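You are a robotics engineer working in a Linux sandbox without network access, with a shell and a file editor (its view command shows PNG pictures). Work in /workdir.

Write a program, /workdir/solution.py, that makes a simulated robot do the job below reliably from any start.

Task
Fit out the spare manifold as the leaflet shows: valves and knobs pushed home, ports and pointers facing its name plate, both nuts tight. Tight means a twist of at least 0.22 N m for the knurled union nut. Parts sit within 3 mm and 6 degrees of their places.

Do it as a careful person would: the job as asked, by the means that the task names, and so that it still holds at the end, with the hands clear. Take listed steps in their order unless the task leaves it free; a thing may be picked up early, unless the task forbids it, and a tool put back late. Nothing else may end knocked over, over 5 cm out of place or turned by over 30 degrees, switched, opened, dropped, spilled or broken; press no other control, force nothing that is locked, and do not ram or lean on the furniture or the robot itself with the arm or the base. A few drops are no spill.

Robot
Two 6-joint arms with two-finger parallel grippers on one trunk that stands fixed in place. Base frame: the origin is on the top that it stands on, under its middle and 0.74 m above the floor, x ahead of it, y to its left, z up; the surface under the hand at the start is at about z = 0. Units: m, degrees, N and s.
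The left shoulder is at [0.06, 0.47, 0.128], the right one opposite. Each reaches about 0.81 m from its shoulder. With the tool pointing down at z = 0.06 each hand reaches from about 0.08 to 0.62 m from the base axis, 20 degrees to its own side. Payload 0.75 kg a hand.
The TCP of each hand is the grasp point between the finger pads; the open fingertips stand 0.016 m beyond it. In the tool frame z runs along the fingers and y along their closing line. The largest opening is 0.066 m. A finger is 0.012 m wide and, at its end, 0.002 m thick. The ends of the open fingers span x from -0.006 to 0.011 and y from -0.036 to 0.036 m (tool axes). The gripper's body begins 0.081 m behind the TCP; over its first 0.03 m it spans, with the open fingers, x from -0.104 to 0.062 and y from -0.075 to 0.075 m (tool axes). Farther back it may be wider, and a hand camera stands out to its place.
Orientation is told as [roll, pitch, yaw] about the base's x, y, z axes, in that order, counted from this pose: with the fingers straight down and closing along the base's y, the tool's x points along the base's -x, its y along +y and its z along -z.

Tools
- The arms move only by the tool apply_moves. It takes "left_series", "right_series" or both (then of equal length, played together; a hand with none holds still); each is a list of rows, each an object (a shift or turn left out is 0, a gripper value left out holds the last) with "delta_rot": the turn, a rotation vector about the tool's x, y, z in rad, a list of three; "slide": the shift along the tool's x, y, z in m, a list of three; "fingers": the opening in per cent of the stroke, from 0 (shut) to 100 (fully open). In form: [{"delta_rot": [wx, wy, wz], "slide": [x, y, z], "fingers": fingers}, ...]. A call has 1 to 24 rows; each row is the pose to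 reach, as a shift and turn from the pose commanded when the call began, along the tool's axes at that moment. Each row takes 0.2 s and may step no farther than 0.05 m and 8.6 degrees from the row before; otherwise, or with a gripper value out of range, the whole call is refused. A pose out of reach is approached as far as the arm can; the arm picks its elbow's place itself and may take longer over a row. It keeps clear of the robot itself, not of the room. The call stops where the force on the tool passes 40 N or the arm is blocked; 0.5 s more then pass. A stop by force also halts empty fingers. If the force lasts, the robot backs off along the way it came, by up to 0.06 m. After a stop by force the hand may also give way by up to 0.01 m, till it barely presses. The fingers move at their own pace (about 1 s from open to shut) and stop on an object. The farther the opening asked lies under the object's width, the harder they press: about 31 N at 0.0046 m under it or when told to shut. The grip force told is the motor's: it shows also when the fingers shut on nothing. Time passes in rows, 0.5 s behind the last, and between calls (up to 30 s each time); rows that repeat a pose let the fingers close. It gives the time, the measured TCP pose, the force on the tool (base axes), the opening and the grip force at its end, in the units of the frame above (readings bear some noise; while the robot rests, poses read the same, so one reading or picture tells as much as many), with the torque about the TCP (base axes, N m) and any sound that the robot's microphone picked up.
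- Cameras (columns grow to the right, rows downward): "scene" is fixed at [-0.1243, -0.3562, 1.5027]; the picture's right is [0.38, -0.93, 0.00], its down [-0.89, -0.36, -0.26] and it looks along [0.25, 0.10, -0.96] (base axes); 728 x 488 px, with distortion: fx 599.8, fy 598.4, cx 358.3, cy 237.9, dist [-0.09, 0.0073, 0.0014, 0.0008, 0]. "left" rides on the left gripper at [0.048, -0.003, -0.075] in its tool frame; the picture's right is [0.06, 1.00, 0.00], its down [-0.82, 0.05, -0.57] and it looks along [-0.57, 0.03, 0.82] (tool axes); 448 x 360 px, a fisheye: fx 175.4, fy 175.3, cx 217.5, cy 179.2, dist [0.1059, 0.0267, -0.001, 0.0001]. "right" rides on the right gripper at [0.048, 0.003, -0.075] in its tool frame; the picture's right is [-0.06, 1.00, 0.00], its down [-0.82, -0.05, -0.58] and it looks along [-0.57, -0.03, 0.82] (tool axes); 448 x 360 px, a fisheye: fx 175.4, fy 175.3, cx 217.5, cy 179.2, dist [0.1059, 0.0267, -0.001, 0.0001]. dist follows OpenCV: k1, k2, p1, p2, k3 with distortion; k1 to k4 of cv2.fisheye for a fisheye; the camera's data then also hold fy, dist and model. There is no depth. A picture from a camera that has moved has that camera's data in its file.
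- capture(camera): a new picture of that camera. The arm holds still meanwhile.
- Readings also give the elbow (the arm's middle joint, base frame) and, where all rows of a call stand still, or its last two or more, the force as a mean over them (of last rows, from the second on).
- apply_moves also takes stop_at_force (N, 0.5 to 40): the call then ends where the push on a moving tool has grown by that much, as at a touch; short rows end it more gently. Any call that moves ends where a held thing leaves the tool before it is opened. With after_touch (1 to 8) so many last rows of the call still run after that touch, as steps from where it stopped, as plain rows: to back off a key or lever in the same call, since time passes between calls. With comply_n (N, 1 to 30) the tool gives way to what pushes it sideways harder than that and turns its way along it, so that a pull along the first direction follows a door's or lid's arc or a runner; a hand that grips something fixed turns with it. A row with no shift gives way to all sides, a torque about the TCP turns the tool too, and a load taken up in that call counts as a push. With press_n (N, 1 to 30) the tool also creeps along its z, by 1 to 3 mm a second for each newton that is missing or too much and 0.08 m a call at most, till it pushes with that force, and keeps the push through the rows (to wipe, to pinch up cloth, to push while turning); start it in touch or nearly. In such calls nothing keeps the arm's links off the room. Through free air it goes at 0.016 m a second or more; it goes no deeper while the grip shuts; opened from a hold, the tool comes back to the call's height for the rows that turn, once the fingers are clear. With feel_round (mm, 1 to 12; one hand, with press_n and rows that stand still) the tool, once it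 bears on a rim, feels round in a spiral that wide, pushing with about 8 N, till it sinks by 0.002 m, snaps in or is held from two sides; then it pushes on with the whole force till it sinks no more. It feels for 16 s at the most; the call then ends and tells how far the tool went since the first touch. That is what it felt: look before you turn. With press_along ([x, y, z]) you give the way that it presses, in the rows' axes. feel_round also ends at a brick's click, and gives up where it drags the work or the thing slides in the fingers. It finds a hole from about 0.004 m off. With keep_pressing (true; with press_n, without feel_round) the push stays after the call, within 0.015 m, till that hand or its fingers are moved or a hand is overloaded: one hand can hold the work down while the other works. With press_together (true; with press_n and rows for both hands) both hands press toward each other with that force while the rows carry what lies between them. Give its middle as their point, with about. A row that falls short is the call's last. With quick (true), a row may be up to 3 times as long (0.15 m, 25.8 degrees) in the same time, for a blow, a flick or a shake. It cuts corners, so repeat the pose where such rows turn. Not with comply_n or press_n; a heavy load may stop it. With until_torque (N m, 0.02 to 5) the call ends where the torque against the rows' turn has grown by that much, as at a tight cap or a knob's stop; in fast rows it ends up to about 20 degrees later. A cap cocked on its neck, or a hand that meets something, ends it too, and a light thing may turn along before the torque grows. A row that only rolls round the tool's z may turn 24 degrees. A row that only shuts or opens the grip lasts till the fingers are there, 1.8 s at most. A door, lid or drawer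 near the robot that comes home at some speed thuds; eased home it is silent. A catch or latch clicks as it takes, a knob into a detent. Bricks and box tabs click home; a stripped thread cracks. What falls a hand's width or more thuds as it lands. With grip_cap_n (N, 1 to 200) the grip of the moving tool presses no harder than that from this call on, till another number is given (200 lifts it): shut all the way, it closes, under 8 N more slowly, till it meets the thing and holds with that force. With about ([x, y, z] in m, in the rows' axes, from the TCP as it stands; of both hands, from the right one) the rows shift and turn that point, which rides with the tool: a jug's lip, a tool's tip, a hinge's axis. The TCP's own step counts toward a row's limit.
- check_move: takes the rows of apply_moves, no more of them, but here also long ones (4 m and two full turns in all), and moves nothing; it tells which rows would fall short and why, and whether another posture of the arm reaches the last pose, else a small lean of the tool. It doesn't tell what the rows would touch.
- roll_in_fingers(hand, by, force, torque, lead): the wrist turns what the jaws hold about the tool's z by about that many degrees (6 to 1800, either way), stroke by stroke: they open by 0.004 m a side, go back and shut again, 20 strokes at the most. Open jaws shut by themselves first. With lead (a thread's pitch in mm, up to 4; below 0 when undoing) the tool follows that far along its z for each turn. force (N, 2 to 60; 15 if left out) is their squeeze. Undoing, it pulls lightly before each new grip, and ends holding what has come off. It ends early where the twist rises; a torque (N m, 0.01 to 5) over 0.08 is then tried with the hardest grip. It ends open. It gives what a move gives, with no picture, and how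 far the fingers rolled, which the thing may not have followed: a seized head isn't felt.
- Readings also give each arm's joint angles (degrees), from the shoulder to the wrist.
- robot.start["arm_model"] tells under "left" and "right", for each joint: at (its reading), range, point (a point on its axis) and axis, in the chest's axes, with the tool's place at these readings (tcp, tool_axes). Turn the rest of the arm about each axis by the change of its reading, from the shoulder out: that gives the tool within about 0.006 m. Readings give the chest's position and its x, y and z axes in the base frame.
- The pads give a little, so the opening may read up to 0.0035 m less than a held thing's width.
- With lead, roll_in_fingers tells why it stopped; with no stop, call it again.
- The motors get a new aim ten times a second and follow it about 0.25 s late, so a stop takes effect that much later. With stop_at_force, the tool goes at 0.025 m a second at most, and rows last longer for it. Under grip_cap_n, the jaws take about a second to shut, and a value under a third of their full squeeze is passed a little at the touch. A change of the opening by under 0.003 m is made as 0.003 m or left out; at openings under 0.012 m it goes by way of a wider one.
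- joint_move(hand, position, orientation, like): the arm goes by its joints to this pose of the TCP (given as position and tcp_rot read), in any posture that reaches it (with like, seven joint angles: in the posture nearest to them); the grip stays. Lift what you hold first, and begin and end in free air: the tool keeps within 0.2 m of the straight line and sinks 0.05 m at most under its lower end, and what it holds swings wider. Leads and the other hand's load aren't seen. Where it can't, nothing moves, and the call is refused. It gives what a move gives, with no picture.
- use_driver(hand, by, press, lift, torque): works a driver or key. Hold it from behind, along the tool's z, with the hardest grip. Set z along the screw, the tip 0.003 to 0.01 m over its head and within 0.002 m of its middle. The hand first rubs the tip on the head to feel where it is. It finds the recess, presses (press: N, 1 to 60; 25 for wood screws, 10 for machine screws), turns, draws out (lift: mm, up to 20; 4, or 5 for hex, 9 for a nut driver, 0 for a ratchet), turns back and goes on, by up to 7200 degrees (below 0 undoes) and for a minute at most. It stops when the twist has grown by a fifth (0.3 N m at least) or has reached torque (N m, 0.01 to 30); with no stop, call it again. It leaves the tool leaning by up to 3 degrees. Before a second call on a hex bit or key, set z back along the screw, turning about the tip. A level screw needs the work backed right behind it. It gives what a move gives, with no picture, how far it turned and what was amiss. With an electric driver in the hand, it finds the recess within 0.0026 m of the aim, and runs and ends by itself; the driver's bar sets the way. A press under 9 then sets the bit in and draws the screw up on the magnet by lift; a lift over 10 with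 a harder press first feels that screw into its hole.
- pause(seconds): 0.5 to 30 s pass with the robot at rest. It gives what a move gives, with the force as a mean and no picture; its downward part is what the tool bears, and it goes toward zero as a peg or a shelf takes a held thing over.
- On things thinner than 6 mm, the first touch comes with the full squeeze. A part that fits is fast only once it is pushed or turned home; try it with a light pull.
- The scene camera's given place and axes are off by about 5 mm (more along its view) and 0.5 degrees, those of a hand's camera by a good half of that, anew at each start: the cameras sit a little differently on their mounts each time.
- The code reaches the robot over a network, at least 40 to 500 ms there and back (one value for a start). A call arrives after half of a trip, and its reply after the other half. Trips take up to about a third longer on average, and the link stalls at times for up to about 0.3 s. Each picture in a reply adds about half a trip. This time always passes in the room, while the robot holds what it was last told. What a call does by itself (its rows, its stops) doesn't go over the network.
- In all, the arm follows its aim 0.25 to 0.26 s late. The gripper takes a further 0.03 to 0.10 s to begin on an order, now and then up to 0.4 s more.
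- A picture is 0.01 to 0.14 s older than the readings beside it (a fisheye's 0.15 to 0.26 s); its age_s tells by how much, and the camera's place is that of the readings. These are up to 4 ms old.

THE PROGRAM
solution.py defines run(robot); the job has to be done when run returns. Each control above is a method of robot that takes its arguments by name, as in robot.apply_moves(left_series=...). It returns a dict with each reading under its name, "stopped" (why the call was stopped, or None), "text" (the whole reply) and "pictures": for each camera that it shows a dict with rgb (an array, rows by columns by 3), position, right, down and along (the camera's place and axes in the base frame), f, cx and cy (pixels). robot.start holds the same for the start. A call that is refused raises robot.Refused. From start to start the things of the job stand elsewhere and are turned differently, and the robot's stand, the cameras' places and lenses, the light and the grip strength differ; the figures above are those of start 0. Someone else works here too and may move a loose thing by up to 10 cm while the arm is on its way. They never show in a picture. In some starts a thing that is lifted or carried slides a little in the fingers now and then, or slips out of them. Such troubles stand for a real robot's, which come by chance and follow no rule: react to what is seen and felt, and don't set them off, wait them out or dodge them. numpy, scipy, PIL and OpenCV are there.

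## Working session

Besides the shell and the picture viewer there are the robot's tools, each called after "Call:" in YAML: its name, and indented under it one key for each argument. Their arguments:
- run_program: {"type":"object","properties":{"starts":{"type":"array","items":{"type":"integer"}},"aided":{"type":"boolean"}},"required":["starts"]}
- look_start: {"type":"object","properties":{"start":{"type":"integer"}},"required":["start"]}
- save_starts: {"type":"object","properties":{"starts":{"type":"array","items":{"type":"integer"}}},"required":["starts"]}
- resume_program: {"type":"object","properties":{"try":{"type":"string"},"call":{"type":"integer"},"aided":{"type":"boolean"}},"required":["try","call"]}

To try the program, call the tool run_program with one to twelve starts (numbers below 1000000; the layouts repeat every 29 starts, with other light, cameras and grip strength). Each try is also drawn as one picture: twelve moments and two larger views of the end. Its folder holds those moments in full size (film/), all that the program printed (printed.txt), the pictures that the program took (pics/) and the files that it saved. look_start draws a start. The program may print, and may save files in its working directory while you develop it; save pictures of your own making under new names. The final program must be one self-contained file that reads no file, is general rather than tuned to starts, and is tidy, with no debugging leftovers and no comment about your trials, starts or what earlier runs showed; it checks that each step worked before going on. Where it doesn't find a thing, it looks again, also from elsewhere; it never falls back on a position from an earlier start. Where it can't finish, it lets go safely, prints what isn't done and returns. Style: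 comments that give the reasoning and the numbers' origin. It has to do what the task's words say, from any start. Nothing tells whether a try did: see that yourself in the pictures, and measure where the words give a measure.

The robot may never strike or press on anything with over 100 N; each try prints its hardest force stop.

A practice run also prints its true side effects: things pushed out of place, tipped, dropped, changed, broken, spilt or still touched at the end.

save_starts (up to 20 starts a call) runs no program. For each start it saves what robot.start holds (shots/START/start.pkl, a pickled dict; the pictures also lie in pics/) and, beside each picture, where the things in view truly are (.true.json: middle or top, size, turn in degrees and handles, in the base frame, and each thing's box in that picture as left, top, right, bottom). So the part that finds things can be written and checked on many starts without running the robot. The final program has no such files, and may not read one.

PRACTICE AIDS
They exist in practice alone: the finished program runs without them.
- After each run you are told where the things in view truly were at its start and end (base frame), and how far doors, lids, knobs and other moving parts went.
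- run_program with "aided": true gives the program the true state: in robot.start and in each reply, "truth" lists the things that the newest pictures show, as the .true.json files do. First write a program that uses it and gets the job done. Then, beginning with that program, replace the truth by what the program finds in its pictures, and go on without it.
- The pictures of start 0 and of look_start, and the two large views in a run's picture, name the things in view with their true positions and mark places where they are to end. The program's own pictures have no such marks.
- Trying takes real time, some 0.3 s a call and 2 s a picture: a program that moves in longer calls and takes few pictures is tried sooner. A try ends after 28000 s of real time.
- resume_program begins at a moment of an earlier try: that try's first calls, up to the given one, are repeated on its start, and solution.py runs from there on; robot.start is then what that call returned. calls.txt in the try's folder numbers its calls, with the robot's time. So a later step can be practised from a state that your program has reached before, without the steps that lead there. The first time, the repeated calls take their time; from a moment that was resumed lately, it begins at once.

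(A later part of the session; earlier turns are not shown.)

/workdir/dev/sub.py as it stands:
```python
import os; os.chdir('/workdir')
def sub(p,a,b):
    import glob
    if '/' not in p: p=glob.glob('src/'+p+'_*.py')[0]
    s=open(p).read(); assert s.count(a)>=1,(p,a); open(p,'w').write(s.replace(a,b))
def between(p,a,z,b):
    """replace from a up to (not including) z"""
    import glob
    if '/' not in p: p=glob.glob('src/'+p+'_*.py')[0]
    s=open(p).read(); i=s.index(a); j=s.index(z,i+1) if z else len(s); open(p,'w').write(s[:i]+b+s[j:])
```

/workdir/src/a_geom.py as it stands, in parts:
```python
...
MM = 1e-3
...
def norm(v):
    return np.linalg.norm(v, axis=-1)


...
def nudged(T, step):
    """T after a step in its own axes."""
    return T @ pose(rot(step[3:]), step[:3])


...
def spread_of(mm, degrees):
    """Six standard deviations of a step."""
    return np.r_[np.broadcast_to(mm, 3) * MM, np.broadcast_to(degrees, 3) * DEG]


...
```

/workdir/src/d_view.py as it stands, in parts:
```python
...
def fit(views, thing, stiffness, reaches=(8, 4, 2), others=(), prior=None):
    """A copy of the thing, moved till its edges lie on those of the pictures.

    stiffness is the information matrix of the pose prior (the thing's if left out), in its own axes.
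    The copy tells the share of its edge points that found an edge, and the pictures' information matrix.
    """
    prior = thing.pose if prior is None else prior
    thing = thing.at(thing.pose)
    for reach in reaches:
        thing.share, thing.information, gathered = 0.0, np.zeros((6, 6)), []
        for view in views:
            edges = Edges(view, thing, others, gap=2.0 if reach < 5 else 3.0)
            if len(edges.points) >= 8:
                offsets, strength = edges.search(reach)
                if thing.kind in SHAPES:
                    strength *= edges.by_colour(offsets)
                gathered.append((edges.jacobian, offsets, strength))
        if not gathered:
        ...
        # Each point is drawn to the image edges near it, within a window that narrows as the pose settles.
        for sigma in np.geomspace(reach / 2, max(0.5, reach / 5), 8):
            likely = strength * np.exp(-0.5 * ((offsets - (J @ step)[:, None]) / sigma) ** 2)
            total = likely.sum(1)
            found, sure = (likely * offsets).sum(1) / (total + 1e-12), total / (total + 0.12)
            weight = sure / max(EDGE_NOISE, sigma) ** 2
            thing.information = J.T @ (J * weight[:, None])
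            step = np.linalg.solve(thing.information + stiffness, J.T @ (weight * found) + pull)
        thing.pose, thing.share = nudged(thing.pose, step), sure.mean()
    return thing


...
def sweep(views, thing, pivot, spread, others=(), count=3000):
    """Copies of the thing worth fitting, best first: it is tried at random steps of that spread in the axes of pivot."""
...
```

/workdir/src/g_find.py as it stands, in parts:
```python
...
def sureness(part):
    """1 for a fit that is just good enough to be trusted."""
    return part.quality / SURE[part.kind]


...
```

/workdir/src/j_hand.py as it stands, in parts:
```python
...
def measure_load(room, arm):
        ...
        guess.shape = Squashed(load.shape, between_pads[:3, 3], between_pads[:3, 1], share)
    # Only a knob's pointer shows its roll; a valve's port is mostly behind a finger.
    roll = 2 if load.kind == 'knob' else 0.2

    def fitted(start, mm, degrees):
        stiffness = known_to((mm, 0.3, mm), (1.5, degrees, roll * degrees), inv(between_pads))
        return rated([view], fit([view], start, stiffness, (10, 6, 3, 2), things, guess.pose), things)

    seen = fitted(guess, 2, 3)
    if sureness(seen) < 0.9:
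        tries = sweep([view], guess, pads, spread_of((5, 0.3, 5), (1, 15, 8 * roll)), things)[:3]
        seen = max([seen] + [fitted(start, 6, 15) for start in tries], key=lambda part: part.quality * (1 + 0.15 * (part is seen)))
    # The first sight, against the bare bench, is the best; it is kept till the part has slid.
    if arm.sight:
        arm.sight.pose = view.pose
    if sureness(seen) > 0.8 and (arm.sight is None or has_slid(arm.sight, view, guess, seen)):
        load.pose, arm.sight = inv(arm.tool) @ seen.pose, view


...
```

```bash
cd /workdir; cat src/h_survey.py src/i_plan.py; cat dev/build.py dev/x_dbg.py
```

```text
# ---------------------------------------------------------------------------------------------
# The survey: where the manifold stands, how far the arms' readings are off, and what lies around.
# ---------------------------------------------------------------------------------------------

def find_manifold(view):
    """The manifold in the scene camera's picture; it is searched across all that both hands can reach."""
    fitted = []
    for x, y in itertools.product((0.24, 0.32), np.arange(-0.3, 0.3, 0.06)):
        guess = MANIFOLD.at(shift(x, y))
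        if view.shows(view.project(guess.middle)):
            guess = sweep([view], guess, guess.pose, spread_of((28, 24, 12), (0.3, 0.3, 4)), count=1000)[0]
            fitted.append(fit([view], guess, known_to((30, 30, 8), (0.4, 0.4, 5)), (4, 2, 2)))
    return best_of(fitted)


def find_bench(room):
    """Park the arms, find the manifold and set up the bench frame; gives the scene camera's view."""
    for arm in room.arms:
        arm.jump_to(PARKED)
    for _ in range(3):
        room.link.call('pause', seconds=0.5)
        view = View(room.link.picture('scene'))
        view.arms = [arm.body(with_hand=True) for arm in room.arms]
        seen = find_manifold(view)
        if seen.share > 0.45:
            break
    else:
        raise Trouble('the manifold was not found')
    base = inv(shift(*seen.pose[:2, 3]) @ yaw(heading(seen.pose[:3, 0])))
    for arm in room.arms:
        arm.base = base
    view.pose = inv(seen.pose) @ view.pose
    view.arms = [arm.body(with_hand=True) for arm in room.arms]
    mast = Thing('mast', Shape(20).lathe([(50, 0), (50, 45), (36, 70), (36, 900)]), base)
    room.fixed = [MANIFOLD, mast] + [arm.foot() for arm in room.arms]
    return view


def calibration_views(room, arm):
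    """Look at the manifold's nearer half from five sides."""
    views = []
    for y, slant in ((0.1, 0), (0.14, 30), (0.05, 30), (0.12, 40), (0.08, 20)):
        view = room.look_at(np.array([0, arm.side * y, 0.09]), 0.22, [arm], views, slant * DEG)
        views += [view] if view else []
    return views


def bench_views(room, arm, distance, xs, ys, slant=0.0):
    """Look down on this arm's side of the bench, patch by patch in a zigzag."""
    views = []
    for column, y in enumerate(np.array(ys) * arm.side):
        for x in xs[::(-1) ** column]:
            point = np.array([x, y, 0])
            ways = [norm(point - a.shoulder[:3, 3]) for a in (arm, room.other(arm))]
            tall = [thing for thing in room.fixed if thing.kind in ('mast', 'arm', 'leaflet')]
            if (y or ways[0] <= ways[1]) and gaps(point + 0.015 * EZ, tall) > 0:
                views.append(room.look_at(point, distance, [arm], slant=slant))
    return [view for view in views if view]


def survey(room):
    views = [find_bench(room)]
    # Nothing on the bench reaches up to the hands if they keep out of this, even 30 mm off their readings.
    unexplored = Shape().bulk((-400, -900, 0), (600, 1200, 160)).bulk((280, -900, 0), (600, 1200, 300))
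    room.fixed.append(Thing('unexplored', unexplored, np.eye(4)))
    for arm in room.arms:
        own = calibration_views(room, arm) + bench_views(room, arm, 0.3, (-0.19, 0, 0.17), (0, 0.22, 0.44))
        for view in own:
            arm.place_camera(view)
        views += own
    room.fixed.pop()
    return views


def find_scenery(room, views):
    """Boards, leaflets and the like, each fitted to the four views that show most of it; if need be, the search widens."""
    for thing, (x, y, degrees) in make_scenery():
        shown = sorted(views, key=lambda view: -len(Edges(view, thing, room.fixed, gap=7.0).points))[:4]
        fitted = []
        for wider, count in ((1, 6000), (2.5, 30000)):
            spread = spread_of((x * wider, y * wider, 0.5), (0.1, 0.1, degrees * wider))
            fitted += [fit(shown, guess, loosely(guess, (8, 8, 1.5), (0.3, 0.3, 3)), (5, 3, 2), room.fixed)
                       for guess in sweep(shown, thing, shift(*thing.middle), spread, room.fixed, count)[:4]]
            if best_of(fitted).share > 0.5:
                break
        if best_of(fitted).share > 0.4:
            room.fixed.append(best_of(fitted))


def missing(room, kinds=COUNTS):
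    """Those of the kinds of which not all parts are known."""
    known = [part.kind for part in room.parts + [arm.load for arm in room.arms if arm.load]]
    return [kind for kind in kinds if known.count(kind) < COUNTS[kind]]


def close_views(room, point, distance, count):
    views = []
    for slant in (10, 30, 30)[:count]:
        view = room.look_at(point, distance, unlike=views, slant=slant * DEG)
        views += [view] if view else []
    return views


def search(room, views, low=(-0.32, -0.6), high=(0.38, 0.62)):
    """Find the missing parts in that area of these views; a doubtful place is looked at more closely."""
    maps = {}

    def accept(part, least):
        if sureness(part) > least and missing(room, [part.kind]) and possible(part, room.things()):
            room.parts.append(part)
            for bench in maps.values():
                bench.erase(part)
            return True
        return False

    for kinds in (['valve'], ['nut'], ['knob'], ['plug', 'ring'], ['nipple']):
        doubtful = []
        for n, level in enumerate(LEVELS):
            if not missing(room, kinds):
                break
            if level not in maps:
                maps[level] = BenchMap(views, low, high, level, room.things())
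            for guesses in maps[level].guesses(missing(room, kinds)):
                part = recognise(views, guesses, room.things())
                if not accept(part, 1):
                    doubtful.append((part, guesses))
                if not missing(room, kinds) or len(doubtful) >= 5 * (n + 1):
                    break
        for part, guesses in sorted(doubtful, key=lambda pair: -sureness(pair[0]))[:4]:
            if missing(room, kinds) and sureness(part) > 0.4 and possible(part, room.things()):
                close = close_views(room, part.middle, 0.19, 2)
                accept(recognise(close, guesses, room.things(), part), 0.85)


def search_near(room, point):
    """Look for missing parts round this place; one that someone has moved is within 0.1 m."""
    point = point * (1, 1, 0)
    search(room, close_views(room, point, 0.25, 3), point[:2] - 0.17, point[:2] + 0.17)


def search_again(room):
    """Go over the whole bench anew, each time from other places and at another slant."""
    dx, dy, slant = ((0, 0.1, 0), (0.06, 0, 12 * DEG), (-0.03, 0.05, 24 * DEG))[room.searches]
    room.searches += 1
    xs, ys = np.array([-0.24, -0.09, 0.09, 0.24]) + dx, np.array([0, 0.18, 0.36]) + dy
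    arms = sorted(room.arms, key=lambda arm: arm is not room.working)
    search(room, [view for arm in arms for view in bench_views(room, arm, 0.25, xs, ys, slant)])
# ---------------------------------------------------------------------------------------------
# Planning: which hand takes a part, by which grasp, and where it sets it down.
# ---------------------------------------------------------------------------------------------

BACK, LIFT = 0.055, 0.05                       # the hand comes and goes along its z; a part is lifted straight up
NARROW, WIDE = 8 * MM, 16 * MM                 # how much wider than the part the fingers open
# The round bands by which a part can be held, in mm: place along its axis (or another), width, how
# far the fingertips reach past that axis; and a cost for those that hold it less well.
BANDS = {'ring': [(0, 26, 3.5, 0), (0, 26, 2.5, 0.8)], 'nut': [(15, 40, 8, 0), (17, 40, 4, 1), (10, 40, 4, 1)],
         'plug': [(25, 13.9, 8, 0), (25, 13.9, 4.5, 0.6), (33, 13.9, 4.5, 1.2)],
         'nipple': [(25, 13.4, 8, 0), (25, 13.4, 4.5, 0.6), (32, 13, 4.5, 1.2)],
         'valve': [(14, 30, 8, 0), (7, 30, 7, 0.6), (14, 30, 3.5, 1), (70, 30, 7, 0.8), (44, 28, 7, 1.5, SIDE_PORT)],
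         'knob': [(7, 28.8, 5.5, 0), (7, 28.8, 3.5, 1), (-12, 9.5, 4.5, 1.5)]}
GRASP = np.dtype([('pose', float, (4, 4)), ('band', float, (4, 4)), ('width', float), ('cost', float)])
TURNS = np.arange(-165, 181, 15) * DEG


def grasp_table(poses, width, band=np.eye(4), cost=0.0):
    """Grasps as records: the tool's and the band's poses in the part's axes, the band's width, and the cost."""
    table = np.zeros(len(poses), GRASP)
    table['pose'], table['band'], table['width'], table['cost'] = poses, band, width, cost
    return table


@functools.cache
def grasps_of(kind):
    """The fingers close across a band, from any side and at any lean to its axis, wherever they clear the part itself."""
    side, lean = (a.ravel() for a in np.meshgrid(TURNS, TURNS))
    part, tables = [Thing(kind, SHAPES[kind], np.eye(4))], []
    for height, width, reach, cost, *axis in BANDS[kind]:
        band = (axis[0] if axis else np.eye(4)) @ shift(z=height * MM)
        poses = band @ yaw(side) @ pitch(np.pi + lean) @ shift(-PAD_X * MM, 0, (reach - TIP_Z) * MM)
        # A lean above 0 puts the camera on the side of the part's foot, where it sees less of the seat.
        table = grasp_table(poses, width * MM, band, cost + 0.3 * ramp(abs(lean), 0, np.pi / 2) * (1 + (lean > 0)))
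        for wider, back, least in ((0, 0, -0.3), (NARROW, 0, 2), (NARROW, 12, 2), (NARROW, 24, 2)):
            hand = np.vstack([fingers_at(width * MM + wider), BODY])
            table = table[gaps(placed(table['pose'] @ shift(z=-back * MM), hand), part, bench=False).min(1) > least * MM]
        tables.append(table)
    return np.concatenate(tables)


def hold_costs(arm, poses, grasps, things, lift=LIFT):
    """What it costs to hold a part at each of the poses (rows) by each of the grasps (columns); inf where it can't be."""
    tools = (poses[:, None] @ grasps['pose']).reshape(-1, 4, 4)
    widths = np.tile(grasps['width'], len(poses)) + NARROW
    cost = np.full(len(tools), np.inf)
    downward = np.flatnonzero(tools[:, 2, 2] < 0.05)
    for some in np.array_split(downward, len(downward) // 400 + 1):
        q = arm.solve(tools[some])
        some, q = some[joint_margin(q) > 0], q[joint_margin(q) > 0]
        some = some[arm.room_at(q, widths[some], things) > 0.3 * MM]
        # The way in along the tool's z, and the way up.
        way = np.concatenate([tools[some, None] @ shift(z=-BACK * np.array([0.07, 0.25, 0.6, 1])),
                              shift(z=lift * np.array([0.4, 1])) @ tools[some, None]], 1)
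        q = arm.solve(way)
        spare = arm.room_at(q, widths[some, None], things).min(1)
        smooth = np.ptp(q, axis=1).max(1) < 40 * DEG
        total = strain(q).max(1) + 4 * ramp(spare, 9 * MM, 0) ** 2 + 0.6 * ramp(tools[some, 2, 2], -1, 0)
        total += 3 * ramp(arm.leeway(q[:, 0]), 15 * MM, 0)
        cost[some] = np.where(smooth & (spare > 0.3 * MM), total, np.inf)
    return cost.reshape(len(poses), len(grasps))


def holds_of(room, part, things):
    """Each arm with the best grasps by which it can take the part, the taking added to their cost."""
    holds = []
    for arm in room.arms:
        grasps = grasps_of(part.kind).copy()
        grasps['cost'] += hold_costs(arm, part.pose[None], grasps, things)[0]
        for R in part.failed:
            alike = np.trace(R.T @ part.pose[:3, :3] @ grasps['pose'][:, :3, :3], axis1=1, axis2=2)
            grasps['cost'] += 2 * ramp(alike, 2, 2.9)                # from 60 down to 18 degrees apart
        grasps = grasps[np.argsort(grasps['cost'])[:150]]
        holds.append((arm, grasps[np.isfinite(grasps['cost'])]))
    return holds


def taking_cost(holds, rank=0):
    """The cost of the best grasp, or of the one that has so many better ones."""
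    return np.sort(np.concatenate([np.full(rank + 1, np.inf), *(grasps['cost'] for _, grasps in holds)]))[rank]


class Goals:
    """Poses at which a part is to be let go, each with a cost. On a seat, it first touches
    higher up by entry, and has gone in far enough when it is no higher than by play."""

    def __init__(self, poses, costs, entry=0.0, play=np.inf):
        self.poses, self.costs, self.entry, self.play = poses, costs, entry, play

    def rate(self, arm, grasps, things, higher=0.0):
        return hold_costs(arm, shift(z=higher) @ self.poses, grasps, things, self.entry + 0.018) + self.costs[:, None] + grasps['cost']


class Plan:
    def __init__(self, cost=np.inf, arm=None, grasp=None, goals=None):
        self.cost, self.arm, self.grasp, self.goals = cost, arm, grasp, goals


def cheapest(plans):
    return min(plans, key=lambda plan: plan.cost, default=Plan())


def direct_plan(room, holds, goals, things):
    """The best way to one of the goals; holds lists the arms, each with the grasps that it could have."""
    plans = []
    for arm, grasps in holds:
        costs = goals.rate(arm, grasps, things).min(0, initial=np.inf)
        if len(costs):
            plans.append(Plan(costs.min() + 0.3 * (arm is not room.working), arm, grasps[costs.argmin()], goals))
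    return cheapest(plans)


def free_places(room, kind, things, count=300):
    """Random places on the bare bench where such a part could be put down; half of them lie where both hands reach."""
    ways = [(rest @ yaw(roll * is_round(kind)), cost) for rest, cost in RESTS[kind] if np.isfinite(cost) for roll in TURNS]
    # As a last resort, a part that has slid is lowered from straight above, as far as it or the fingers allow.
    ways += [(shift(z=gap) @ grounded(arm.load.at(pitch(np.pi) @ arm.load.pose)), 30 + 300 * gap)
             for arm in room.arms if arm.load for gap in (0, 6 * MM, 16 * MM)] * len(TURNS)
    poses, costs = (np.array(column) for column in zip(*(ways[i] for i in room.random.integers(len(ways), size=4 * count))))
    # The bench ends 0.3 m in front of the manifold.
    x, y, turned = room.random.uniform((-0.2, -0.42, -np.pi), (0.2, 0.42, np.pi), (4 * count, 3)).T
    y[::2] = y[::2] / 3 + room.arms[0].base[1, 3]
    poses = shift(x, y) @ yaw(turned) @ poses
    outline = placed(poses, SHAPES[kind].skin[::3, :3]) * (1, 1, 0)
    spare = np.minimum(*(gaps(outline + z * EZ, things, bench=False).min(1) for z in (3 * MM, 30 * MM)))
    free = np.flatnonzero(spare > 10 * MM)[:count]
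    return Goals(poses[free], costs[free] + ramp(spare[free], 20 * MM, 10 * MM))


def staging_plan(room, kind, holds, goals, things):
    """The best way to put a part down so that it can be taken on to the goals, by either hand and a new grasp."""
    places = free_places(room, kind, things)
    there = np.min([places.rate(arm, grasps, things).min(1, initial=np.inf) for arm, grasps in holds], 0)
    shoulder = min((arm.shoulder[:3, 3] for arm in room.arms), key=lambda at: norm(at - goals.poses[0, :3, 3]))
    too_far = 20 * np.maximum(norm(places.poses[:, :3, 3] - shoulder) - 0.52, 0)
    best = np.argsort(there + too_far)[:min(np.isfinite(there).sum(), 40)]
    onward = [15 + too_far[best]]                # where no grasp leads on, it has at least come nearer
    for arm in room.arms:
        take = hold_costs(arm, places.poses[best], grasps_of(kind), things)
        used = np.flatnonzero(np.isfinite(take).any(0))
        onward.append((take[:, used] + goals.rate(arm, grasps_of(kind)[used], things).min(0)).min(1, initial=np.inf))
    # Each further grasp is one more chance of a slip.
    return direct_plan(room, holds, Goals(places.poses[best], places.costs[best] + np.min(onward, 0) + 2), things)


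def plan_for(room, kind, holds, goals, things):
    plan = direct_plan(room, holds, goals, things)
    return plan if plan.cost < 6 else cheapest([plan, staging_plan(room, kind, holds, goals, things)])
"""build.py [extra files]: concatenates src/*.py (+ extras) into solution.py"""
import sys,glob
parts=[open(f).read().strip('\n') for f in sorted(glob.glob('/workdir/src/*.py'))+sys.argv[1:]]
open('/workdir/solution.py','w').write('\n\n\n'.join(parts)+'\n')
import pickle, time, resource, os, builtins, traceback
np.set_printoptions(precision=1, suppress=True, linewidth=200)
_NAMES={'centring ring':'ring','hose nipple':'nipple','blanking plug':'plug','manifold y valve':'valve','cream stem knob':'knob','knurled union nut':'nut'}
class _D: troubles=7; until=2300; n=0; t=0; f=None; truth=[]; y=None; room=None; depth=0; view=None; write=True; lines=[]
def _log(*a):
    s='%d %.0fs '%(_D.n,_D.t)+' '*_D.depth+' '.join(str(x) for x in a); _D.lines.append(s)
    if _D.f: _D.f.write(s+'\n'); _D.f.flush()
class Logged:
    def __init__(s, r):
        s.r = r; s.start = r.start; s.Refused = r.Refused; s.f = open('log.pkl', 'wb') if _D.write else None; s.dump(('start', {}, r.start))
    def dump(s,x):
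        if s.f: pickle.dump(x, s.f); s.f.flush()
        r=x[2]; _D.t=r.get('t',_D.t); T=r.get('truth')
        if T:
            _D.truth=T if isinstance(T,list) else T.get('things',[])
            for t in _D.truth:
                if _D.y is None and t['name']=='new cartridge': _D.y=t['centre'][1]-.42
                if _D.y is None and t['name']=='red clamp bar': _D.y=t['centre'][1]-.57
        if r.get('stopped'): _log('STOPPED',r['stopped'])
        if r.get('heard'): _log('HEARD',r['heard'])
    def __getattr__(s, n):
        def f(**k):
            if len(_said)>=_D.troubles or _D.t>_D.until: raise SystemError('capped')
            r = getattr(s.r, n)(**k); _D.n += 1; s.dump((n, k, r)); return r
        return f
def _true(p):
    c=[t for t in _D.truth if _NAMES.get(t['name'])==p.kind]
    if not c or _D.y is None: return ''
    t=min(c,key=lambda t:norm(np.array(t['centre'])-(.28,_D.y,0)-p.middle)); e=(p.middle-np.array(t['centre'])+(.28,_D.y,0))*1e3
    if p.kind in('valve','knob') and t.get('tilt',0)<20 and p.pose[2,2]>.9:
        h=(t['yaw']-90)*DEG; e[:2]-=p.shape.bounds[0][0]*1e3*(p.pose[:2,0]-(np.cos(h),np.sin(h)))
        return 'axerr%s tt%.0f dh%.0f'%(e,t.get('tilt',0),wrap(heading(p.pose[:3,0])-h)/DEG)
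    return 'err%s tt%.0f ty%.0f'%(e,t.get('tilt',0),t.get('yaw',0))
def _p(p): return '%s%s tilt%.0f hd%.0f'%(p.kind,p.middle*1e3,angle_between(p.pose[:3,2],EZ)/DEG,heading(p.pose[:3,0])/DEG)+(' s%.2f(e%.2f)'%(sureness(p),p.share) if hasattr(p,'quality') and hasattr(p,'share') else '')+' '+_true(p)
def _shot(name,view,p):
    if not _D.write or not hasattr(view,'rgb'): return
    os.makedirs('v',exist_ok=True); u=view.project(p.skin); c=(u.min(0)+u.max(0))/2; h=max(30,np.ptp(u,axis=0).max()*.75); s=240/(2*h)
    M=np.array([[s,0,120-s*c[0]],[0,s,120-s*c[1]]]); im=cv2.warpAffine((255*(view.rgb[...,::-1]/255.)**.7).astype(np.uint8),M,(240,240),flags=cv2.INTER_CUBIC)
    for x in Edges(view,p,gap=3/s*2).uv: cv2.circle(im,tuple(int(v*16) for v in M@np.r_[x,1]),14,(0,255,0),-1,cv2.LINE_AA,4)
    cv2.imwrite('v/%04d_%s.png'%(_D.n,name),im)
def _wrap(name,before=None,after=None,indent=0):
    f=globals()[name]
    def g(*a,**k):
        if before: before(*a,**k)
        _D.depth+=indent
        try: r=f(*a,**k)
        finally: _D.depth-=indent
        if after: after(r,*a,**k)
        return r
    globals()[name]=g
def _keep(r,views,part,*a,**k): _D.last=(views,r)
_wrap('rated',after=_keep)
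def _rec(r,views,g,others,*a):
    if _D.t>_D.t0:
        _log('recognise',_p(r)); v=sharpest(views,r,others)
        if v: _shot('rec',v[0],r)
_D.t0=1e9
_wrap('recognise',after=_rec)
def _found(r,room,*a):
    _D.t0=_D.t; _log('search done; missing',missing(room),'cpu %.0f'%time.process_time())
    if not a[1:] and _D.t<200:
        for p in room.parts: _log('  ',_p(p))
_wrap('search',after=_found)
_wrap('lose',lambda room,p:_log('LOSE',_p(p)))
_wrap('bring',lambda room,seat,l:_log('== bring',seat.name),indent=1)
_wrap('fasten',lambda room,seat:_log('== fasten',seat.name,'turned %.1f'%(seat.turned()/DEG),seat.pushed),indent=1)
_wrap('put_aside',lambda *a:_log('== put aside'),indent=1)
_wrap('search_again',lambda *a:_log('== search again'),indent=1)
def _take(room,arm,part,g,views):
    G=inv(g['band'])@g['pose']; _log('take',arm.name,_p(part),'band',g['band'][:3,3]*1e3,'lean %.0f cost %.1f'%(angle_between(-G[:3,2],EZ)/DEG,g['cost']),'toolz',(part.pose@g['pose'])[:3,2])
_wrap('take',_take,indent=1)
def _close(arm,tool,back):
    if back>.03: _log('last look',_p(_D.last[1])); _shot('take',_D.last[0][0],_D.last[1])
_wrap('close_in',_close,lambda r,arm,tool,back:_log('closed in',step_between(tool,arm.tool)/spread_of(1,1),'q',arm.q/DEG))
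_ML=measure_load
def measure_load(room,arm):
    before=arm.load.pose; L=room.look; got=[]
    room.look=lambda a:got.append(L(a)) or got[-1]
    try: _ML(room,arm)
    finally: del room.look
    p=arm.load.at(arm.tool@arm.load.pose); p.shape=_D.last[1].shape; p=rated(got,fit(got,p,known_to(.01,.01),(2,),room.things()),room.things()); b=inv(arm.grasp['pose']); _shot('held',got[0],p)
    d=lambda A:np.r_[(arm.load.pose@arm.grasp['band']-A@arm.grasp['band'])[:3,3]*1e3,rotvec(arm.load.pose[:3,:3]@A[:3,:3].T)/DEG]
    _log('held w%.1f'%(arm.width*1e3),'vs plan',d(b),'vs last',d(before),_p(p))
_wrap('put',lambda room,arm,goals:_log('put',len(goals.poses)) if goals.entry else _log('STAGE'),indent=1)
_wrap('sink',lambda arm,tool,e:_log('sink from',(arm.tool-tool)[:3,3]*1e3,'q',arm.q/DEG),lambda r,arm,tool,e:_log('sunk',(arm.tool-tool)[:3,3]*1e3,'F',arm.reading('contact_force'),'w%.1f'%(arm.width*1e3)))
_EX=examine
def examine(room,seat,height):
    try: z=_EX(room,seat,height)
    finally:
        V,p=_D.last
        _log('examine',seat.name,'z%.1f'%(p.pose[2,3]*1e3),'xy',(p.pose[:2,3]-(0,seat.y))*1e3,_p(p),len(V))
        for i,v in enumerate(V[:2]): _shot('exam%d'%i,v,p)
    return z
_wrap('from_above',after=lambda r,room,seat,*a,**k:_log('above',r[0].name,'q',r[0].q/DEG))
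_wrap('run_down',after=lambda r,arm,tool,turn:_log('stroke',r,'Tz %.2f'%arm.reading('ft_torque')[2],step_between(tool,arm.tool)/spread_of(1,1),'w%.1f'%(arm.width*1e3)))
_wrap('tighten',after=lambda r,arm,tool:_log('tighten %.2f'%r,step_between(tool,arm.tool)/spread_of(1,1)))
_SEND=Arm.send
def _send(s,aims,width=None,**o):
    r=_SEND(s,aims,width,**o)
    if 'press_n' in o: _log('press',o['press_n'],s.tool[:3,3]*1e3,'F',s.reading('contact_force'),'w%.1f'%(s.width*1e3))
    return r
Arm.send=_send
_JT=Arm.jump_to
def _jt(s,T,**o):
    a=s.tool; t=_D.t; _JT(s,T,**o)
    if o: _log('anchor moved',(s.tool-a)[:3,3]*1e3,'in %.1f s'%(_D.t-t))
Arm.jump_to=_jt
_said=[]
def print(*a): _log('PRINT',*a); _said.append(' '.join(map(str,a)))
_run=run
def run(robot):
    if _D.write: _D.f=open('dbg.txt','w')
    try: _run(Logged(robot))
    except Exception: _log(traceback.format_exc()); builtins.print(traceback.format_exc()[-300:])
    builtins.print('%d troubles; %s; t %.0f cpu %.0f s, %d MB' % (len(_said)-1,''.join(_said[-1:])[:150],_D.t,time.process_time(), resource.getrusage(resource.RUSAGE_SELF).ru_maxrss // 1024))
```

```bash
cd /workdir/dev; export OMP_NUM_THREADS=1; python - <<'EOF'
from sub import *
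sub('j','''    seen = fitted(guess, 2, 3)
    if sureness(seen) < 0.9:
        tries = sweep([view], guess, pads, spread_of((5, 0.3, 5), (1, 15, 8 * roll)), things)[:3]
        seen = max([seen] + [fitted(start, 6, 15) for start in tries], key=lambda part: part.quality * (1 + 0.15 * (part is seen)))
''','''    near = fitted(guess, 2, 3)
    slid = [fitted(start, 6, 15) for start in sweep([view], guess, pads, spread_of((5, 0.3, 5), (1, 15, 8 * roll)), things)[:3]]
    # A fit counts by the edge points that bear it out, less 2 % for each mm of slide that it stands for.
    seen = max([near, *slid], key=lambda part: part.quality * part.count
               / (1 + 0.05 * (part is not near) + 0.02 * norm(part.skin - guess.skin).mean() / MM))
''')
sub('d','''    The copy tells the share of its edge points that found an edge, and the pictures' information matrix.''','''    The copy tells the count of its edge points, the share of them that found an edge, and the pictures' information matrix.''')
sub('d','''        thing.share, thing.information, gathered = 0.0, np.zeros((6, 6)), []''','''        thing.count, thing.share, thing.information, gathered = 0, 0.0, np.zeros((6, 6)), []''')
sub('d','''        thing.pose, thing.share = nudged(thing.pose, step), sure.mean()''','''        thing.pose, thing.count, thing.share = nudged(thing.pose, step), len(sure), sure.mean()''')
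EOF
cat lib.py | head -20; time python t26.py all
```

```text
import sys,pickle,glob,json,time,os
sys.path.insert(0,'/workdir/dev')
for _f in sorted(glob.glob('/workdir/src/*.py')): exec(compile(open(_f).read(),_f,'exec'))
np.set_printoptions(precision=2,suppress=True,linewidth=200)
SU=spread_of(1,1)
def load_log(path):
    out=[]
    with open(path+'/log.pkl','rb') as f:
        while True:
            try: out.append(pickle.load(f))
            except EOFError: return out
def overlay(view,items,s=3,box=None,gamma=0.7,flip=False):
    im=(255*(view.rgb[...,::-1]/255.)**gamma).astype(np.uint8); im=cv2.resize(im,None,fx=s,fy=s,interpolation=cv2.INTER_CUBIC)
    for uv,col in items:
        for u in uv: cv2.circle(im,(int(round(((u[0]+.5)*s-.5)*16)),int(round(((u[1]+.5)*s-.5)*16))),12,col,-1,cv2.LINE_AA,4)
    if box is not None: im=im[int(max(0,box[1])*s):int(box[3]*s),int(max(0,box[0])*s):int(box[2]*s)]
    return im[::-1,::-1].copy() if flip else im
def tile(ims,cols,size,path='/tmp/a.png',names=None):
    out=[]
    for i,im in enumerate(ims):
ring seat 34 mean [ 0.14 -0.01 -0.63] sd [0.37 0.37 0.6 ] tilt sd 1.0 horiz rms 0.65 >2mm: 1 >3mm: 0 []
plug seat 28 mean [-0.26  0.25  0.24] sd [0.77 0.38 0.77] tilt sd 1.3 horiz rms 0.92 >2mm: 0 >3mm: 0 []
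nipple seat 35 mean [-0.4  -0.03  0.04] sd [0.51 0.47 1.15] tilt sd 1.1 horiz rms 1.21 >2mm: 3 >3mm: 1 [('44', 147)]
nut seat 58 mean [-0.09  0.03 -1.19] sd [0.61 0.41 0.89] tilt sd 1.3 horiz rms 0.67 >2mm: 2 >3mm: 0 []
valve seat 130 mean [-0.21 -0.1  -0.04] sd [0.54 0.49 0.81] tilt sd 1.0 horiz rms 0.90 >2mm: 3 >3mm: 0 []
knob seat 160 mean [ 0.17 -0.14 -0.17] sd [1.17 0.52 1.04] tilt sd 1.1 horiz rms 1.33 >2mm: 8 >3mm: 6 [('59', 662), ('59', 666), ('59', 673), ('59', 677), ('59', 684), ('59', 687)]
real	0m49.617s
user	0m48.523s
sys	0m1.012s
```

```bash
cd /workdir; W=230 dev/d.sh 024_start59 640 745 "anchor\|sank and" 2>/dev/null | cut -c1-230 | head -60; cat dev/d.sh
```

```text
640 press 12 [-4. -95.7 167. ] F [4. 5.8 15.7] w20.5
641 HEARD snap
641 press 18 [-4.1 -95.9 160.8] F [1.4 2.5 21.5] w20.8
646 examine valve 4 z65.7 xy [-0.1 0.2] valve[-19. -96.1 104.7] t0 hd180 s1.38(e0.74) axerr[0. -0.1 -0.3] tt0 dh-0 2
646 == fasten valve 4 turned -0.0 True
646 == bring knob 1
649 recognise knob[22.1 277.4 17.9] t90 hd-29 s1.96(e0.69) err[-0.9 0.4 -1.1] tt90 ty-29
649 take left knob[22.1 277.4 17.9] t90 hd-29 s1.66(e0.61) err[-0.9 0.4 -1.1] tt90 ty-29 band [0. 0. 7.] lean 75 cost 1.5 toolz [0.4 0.1 -0.9]
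653 last look knob[23. 276.9 17.9] t90 hd-30 s2.03(e0.69) err[0. -0.1 -1.1] tt90 ty-29
656 closed in [-0.7 0.6 -0.4 -0.1 -0.2 0. ] q [-55.6 4.7 128.8 28.3 44.4 42.5]
659 held w27.5 vs plan [1.1 0.2 1. 1.8 1. -0.2] knob[22.7 274.8 66.6] t90 hd-29 s1.95(e0.66) err[-0.3 -0.2 -0.4] tt90 ty-27
659 put 24
662 held w27.5 vs plan [1.7 -0.3 4.2 -2.1 -5.4 -0.6] knob[-2.4 88.1 173.7] t6 hd-71 s1.46(e0.52) axerr[-3.8 -3. -1.3] tt1 dh4
666 held w27.5 vs plan [1.7 -0.3 4.2 -2.1 -5.4 -0.6] knob[0.2 91.1 166.7] t0 hd-75 s1.21(e0.45) axerr[-3.1 -3. -1.3] tt6 dh4
668 sink from [-0.4 0.9 13.7] q [-34.6 25.6 88.6 -66.3 92.7 116.3]
670 sunk [-0.2 -0.3 11.4] F [4.8 0.6 18.7] w27.5
673 held w27.5 vs plan [0.8 0.2 5.7 -1.7 -5.5 -0.6] knob[0.8 89.3 176.9] t0 hd-75 s1.33(e0.50) axerr[-4.6 -3.8 -1.1] tt7 dh4
677 held w27.5 vs plan [2.4 0. 3.4 -0.5 -4.9 -0. ] knob[2.4 93.6 166.5] t1 hd-76 s1.30(e0.49) axerr[-1.8 -2.4 -1.5] tt7 dh3
679 sink from [-0.2 0.7 15.2] q [-34.5 24.6 90.1 -67.1 91.5 116.4]
681 sunk [-1.7 1.1 11.1] F [-3.6 7.1 16.4] w27.5
684 held w27.5 vs plan [2.4 0. 3.4 -0.5 -4.9 -0. ] knob[2. 90.5 176.9] t0 hd-75 s1.04(e0.39) axerr[-2.3 -1.6 -2.1] tt6 dh3
687 held w27.5 vs plan [2.4 0. 3.4 -0.5 -4.9 -0. ] knob[1.8 91. 167.3] t0 hd-75 s1.13(e0.43) axerr[-2.5 -2.1 -1.7] tt6 dh3
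689 sink from [0.1 0.4 15.8] q [-34.7 24.4 90.4 -67.4 91. 116.6]
692 press 6 [5.5 103. 168.4] F [0.2 -1.3 -0.8] w27.2
692 sunk [-2.8 -1.1 -1.7] F [0.2 -1.3 -0.8] w27.2
698 examine knob 1 z151.9 xy [-1.3 -0.1] knob[0. 90.7 150.2] t3 hd-77 s1.89(e0.70) axerr[0. 0.7 0.2] tt4 dh0 2
698 == fasten knob 1 turned 103.3 False
700 above left q [-60.1 20.3 63.4 0. 96.8 16.4]
702 closed in [0.6 -0.2 -0. 0. 0.1 0.3] q [-60.1 19.9 74.3 -0. 86.1 16.9]
709 examine knob 1 z153.9 xy [-0.2 0.6] knob[-5.7 96.8 152.2] t1 hd179 s2.21(e0.76) axerr[1.3 0.7 1.2] tt2 dh-0 2
709 == fasten knob 1 turned -1.3 False
711 above left q [-60.5 20.4 59.8 0. 99.9 119.4]
714 press 12 [-4.7 96. 184.3] F [4.2 -10.1 15.3] w0.0
715 HEARD snap
715 press 18 [-4.5 95.9 178.7] F [1.4 -7.1 22.7] w0.0
720 examine knob 1 z144.9 xy [0.2 0.5] knob[-5.3 96.6 143.4] t2 hd179 s1.96(e0.70) axerr[0.7 -0.5 0.4] tt1 dh-0 2
720 == fasten knob 1 turned -1.3 True
720 == bring knob 2
723 recognise knob[-88.9 336. 12.2] t90 hd176 s1.82(e0.67) err[-0.9 2. 0.2] tt90 ty177
723 take left knob[-88.9 336. 12.2] t90 hd176 s1.27(e0.51) err[-0.9 2. 0.2] tt90 ty177 band [0. 0. 7.] lean 75 cost 1.8 toolz [-0.1 -0.2 -1. ]
726 last look knob[-89.5 335.2 11.3] t90 hd177 s2.02(e0.74) err[-1.5 1.2 -0.7] tt90 ty177
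728 closed in [-0.3 0.8 -0.4 -0.1 -0.1 -0.3] q [-29.5 -14.9 151.9 -22.9 42.5 -100.4]
731 held w27.5 vs plan [-0.3 -0.1 -0.7 1.2 0.2 -0.1] knob[-89.9 333.5 63.3] t91 hd178 s1.83(e0.64) err[0.1 0.5 0.3] tt91 ty175
731 put 24
735 held w27.5 vs plan [-0.3 -0.1 -0.7 1.2 0.2 -0.1] knob[-2.7 28.7 175.6] t1 hd-90 s1.38(e0.51) axerr[-0.9 0.7 1.6] tt1 dh3
737 held w27.5 vs plan [-0.3 -0.1 -0.7 1.2 0.2 -0.1] knob[-0.6 27.3 168.1] t0 hd-90 s1.40(e0.53) axerr[-1.9 0.3 1.1] tt2 dh3
739 sink from [0.5 0.1 16.3] q [-41.4 42.5 62.8 -70.6 102. 110.1]
741 sunk [-0.5 -0.2 1.9] F [0.6 -1.7 6.3] w27.2
#!/bin/bash
# d.sh RUN first last [grep -v pattern]
awk -v a=$2 -v b=$3 '$1>=a && $1<=b' /workdir/runs/$1/dbg.txt | grep -v "${4:-recognise\|^[0-9]* [0-9]*s *put [0-9]\|put at\|sink from}" | sed -e 's/ tilt/ t/; s/  */ /g; s/\[ /[/g; s/ vs last \[[^]]*\]//; s/the commanded pose is now the measured one//; s/ [0-9]*s / /' | cut -c1-${W:-150}
```

```bash
cd /workdir; grep -n "press 6" -A3 runs/024_start*/dbg.txt | grep -E "press 6|sunk|examine" | sed -e 's/runs.024_start//; s/dbg.txt.[0-9]*.//; s/  */ /g' | cut -c1-170; cat dev/calls.py
```

```text
59/387 808s press 6 [-1.8 96.6 99.5] F [ 1.4 -1.1 0.8] w27.8
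59/387 808s sunk [ 1. -0. 5.2] F [ 1.4 -1.1 0.8] w27.8
59/394 817s examine valve 1 z81.6 xy [0.2 0.1] valve[ 4.5 117.2 119.2] tilt4 hd76 s1.42(e0.76) axerr[ 0.4 0.3 -0.8] tt5 dh-0 2
59/476 962s press 6 [-1.9 30.7 98.5] F [-0.8 -0.9 -0.9] w27.8
59/476 962s sunk [ 0.3 -0.8 6.3] F [-0.8 -0.9 -0.9] w27.8
59/484 973s examine valve 2 z81.5 xy [0.3 0.3] valve[ -6.8 51.4 119.7] tilt5 hd119 s1.46(e0.78) axerr[ 0.3 0.4 -0.3] tt5 dh0 2
59/564 1126s press 6 [ 4.4 -34.3 94.4] F [-5.7 -3.9 -1.3] w28.5
59/564 1126s sunk [-0.4 0.6 -0.3] F [-5.7 -3.9 -1.3] w28.5
59/570 1133s examine valve 3 z73.3 xy [-0.6 0.7] valve[-13.5 -45. 112.3] tilt1 hd-135 s1.41(e0.76) axerr[-0.6 0.1 0.3] tt0 dh0 2
59/692 1339s press 6 [ 5.5 103. 168.4] F [ 0.2 -1.3 -0.8] w27.2
59/692 1339s sunk [-2.8 -1.1 -1.7] F [ 0.2 -1.3 -0.8] w27.2
59/698 1346s examine knob 1 z151.9 xy [-1.3 -0.1] knob[ 0. 90.7 150.2] tilt3 hd-77 s1.89(e0.70) axerr[0. 0.7 0.2] tt4 dh0 2
60/350 762s press 6 [ 2.8 94.3 93.5] F [1.4 0.4 0.1] w28.3
60/350 762s sunk [-1. 0.5 0.2] F [1.4 0.4 0.1] w28.3
60/357 771s examine valve 1 z73.3 xy [0. 0.1] valve[ -9.5 79.5 112.1] tilt0 hd-120 s1.47(e0.80) axerr[-0.6 0.6 0.1] tt1 dh0 2
60/546 1124s press 6 [ 8. 88.1 158.2] F [1. 0.8 0.2] w27.6
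60/546 1124s sunk [ 0.1 0.3 -1.5] F [1. 0.8 0.2] w27.6
60/553 1136s examine knob 1 z150.2 xy [-0. 0.4] knob[ -5.5 96.4 148.6] tilt0 hd-180 s2.04(e0.71) axerr[ 0.5 0.4 -1.4] tt0 dh0 2
60/589 1206s press 6 [-12.7 31.9 156.3] F [-1.2 -3.6 0.3] w27.3
60/589 1206s sunk [ 0.8 0.4 -1.1] F [-1.2 -3.6 0.3] w27.3
60/597 1220s examine knob 2 z151.5 xy [-0.2 0.2] knob[ 2.6 36.9 150. ] tilt1 hd59 s2.02(e0.71) axerr[-0.5 -0.1 -0. ] tt1 dh-1 2
63/342 619s press 6 [ 4.5 93.4 92.5] F [-1.7 -3.3 0.6] w29.3
63/342 619s sunk [-0.2 -0.1 0.8] F [-1.7 -3.3 0.6] w29.3
63/349 626s examine valve 1 z73.9 xy [-0.3 0.4] valve[ -9.5 79.5 112.7] tilt1 hd-119 s1.46(e0.79) axerr[-0.4 0.5 -0.3] tt1 dh-0 2
63/548 917s press 6 [ 4.2 86.1 159.1] F [ 3.3 10.4 10.3] w27.3
63/548 917s sunk [-0.5 -1.5 -5.5] F [ 3.3 10.4 10.3] w27.3
63/554 923s examine knob 1 z146.4 xy [-0.8 -0.7] knob[ -6.2 95.9 144.8] tilt1 hd174 s2.13(e0.77) axerr[-0.2 0.8 -0.2] tt0 dh-1 2
63/612 1002s press 6 [ 2.5 36.7 166.1] F [-2.5 2.2 -0.7] w27.7
63/612 1002s sunk [ 1. -1.4 0.7] F [-2.5 2.2 -0.7] w27.7
63/619 1009s examine knob 2 z152.4 xy [ 0.8 -0.8] knob[ 3.6 26.5 150.8] tilt0 hd-60 s1.83(e0.68) axerr[0.6 0.5 0.8] tt0 dh-0 2
65/484 957s press 6 [ 1.1 93. 93.6] F [0. 1.7 0.5] w28.3
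65/484 957s sunk [-0. 1.2 0. ] F [0. 1.7 0.5] w28.3
65/491 965s examine valve 1 z73.4 xy [-0.2 0.7] valve[-19.1 96.2 112.3] tilt1 hd-179 s1.37(e0.74) axerr[-0.2 0.4 -0.7] tt0 dh1 2
65/532 1037s press 6 [-6. 28.3 93.6] F [-0.8 -3.1 0.1] w29.2
65/532 1037s sunk [-0.2 -0.2 0.9] F [-0.8 -3.1 0.1] w29.2
65/540 1047s examine valve 2 z74.1 xy [-0.1 0.1] valve[ -9.9 48.2 113.1] tilt1 hd120 s1.40(e0.75) axerr[-0. 0.1 0.1] tt1 dh-0 2
65/593 1140s press 6 [ 6.1 -35.3 95.2] F [-1.9 -1.1 0.7] w29.2
65/593 1140s sunk [ 0.3 -0.1 0.3] F [-1.9 -1.1 0.7] w29.2
65/599 1147s examine valve 3 z73.4 xy [-0.6 0.4] valve[-10.6 -48.1 112.2] tilt1 hd-121 s1.32(e0.71) axerr[-0.6 0.9 -0.8] tt1 dh-0 2
65/704 1318s press 6 [ 5.6 87.6 165.8] F [1.1 1. 0.5] w27.4
65/704 1318s sunk [-0.1 -0.1 0.2] F [1.1 1. 0.5] w27.4
65/710 1324s examine knob 1 z151.7 xy [-0.4 0.5] knob[ -5.8 96.5 150.1] tilt1 hd-180 s1.98(e0.73) axerr[0.2 0.5 0.1] tt1 dh0 2
65/749 1402s press 6 [-11.3 37.6 160.2] F [-1.2 -3.5 -0.2] w27.4
65/749 1402s sunk [-0.2 0.3 -4.7] F [-1.2 -3.5 -0.2] w27.4
65/756 1409s examine knob 2 z147.2 xy [-0.1 0.6] knob[ 4.6 35.3 145.5] tilt2 hd30 s1.90(e0.72) axerr[-0.5 0.4 0.5] tt1 dh-1 2
65/806 1502s press 6 [ 9.3 -39.5 155.3] F [ 0.8 -0.2 -0.9] w27.5
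65/806 1502s sunk [ 0.5 1.6 -6.2] F [ 0.8 -0.2 -0.9] w27.5
65/813 1513s examine knob 3 z146.1 xy [0.5 1.8] knob[ -5. -30.1 144.5] tilt1 hd179 s2.03(e0.72) axerr[-0. -0.1 -0.5] tt1 dh-0 2
96/419 916s press 6 [-4.4 29. 91. ] F [-1.2 -4.4 1.2] w28.4
96/419 916s sunk [ 0.4 -0.2 0.7] F [-1.2 -4.4 1.2] w28.4
96/427 928s examine valve 2 z73.9 xy [-0.2 -0.1] valve[ -9.2 48.2 113. ] tilt0 hd120 s1.33(e0.74) axerr[ 0.7 0.1 -0. ] tt0 dh-0 2
96/715 1456s press 6 [ -5.6 -28.7 168. ] F [-1. 7.4 -1. ] w27.5
96/715 1456s sunk [ 0.5 -0.1 0.7] F [-1. 7.4 -1. ] w27.5
96/721 1465s examine knob 3 z152.3 xy [ 0.6 -0.4] knob[ 2.2 -37.7 150.8] tilt1 hd-74 s2.04(e0.75) axerr[ 0.2 0.3 -0.2] tt1 dh0 2
"""calls.py RUN first last"""
from lib import *
L=load_log('/workdir/runs/'+sys.argv[1])
for i in range(int(sys.argv[2]),min(len(L),int(sys.argv[3])+1)):
    n,k,r=L[i]
    if n!='apply_moves': print(i,n,k if n!='capture' else ''); continue
    h='left' if 'left_series' in k else 'right'; rows=k[h+'_series']; np.set_printoptions(precision=1)
    print(i,h[0],len(rows),np.array(rows[-1]['slide'])*1e3,np.array(rows[-1]['delta_rot'])/DEG,rows[0].get('fingers','') and round(rows[0]['fingers']),{a:b for a,b in k.items() if 'series' not in a} or '','->',np.array(r[h+'_position'])*1e3,'F',np.array(r[h+'_contact_force']),'Tz',r[h+'_ft_torque'][2],'w',r[h+'_width'],r['stopped'] or '',r.get('heard') or '', np.array(r[h+'_joint angles'])[[0,1,3,4,5,6]] if len(sys.argv)>4 else '')
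```

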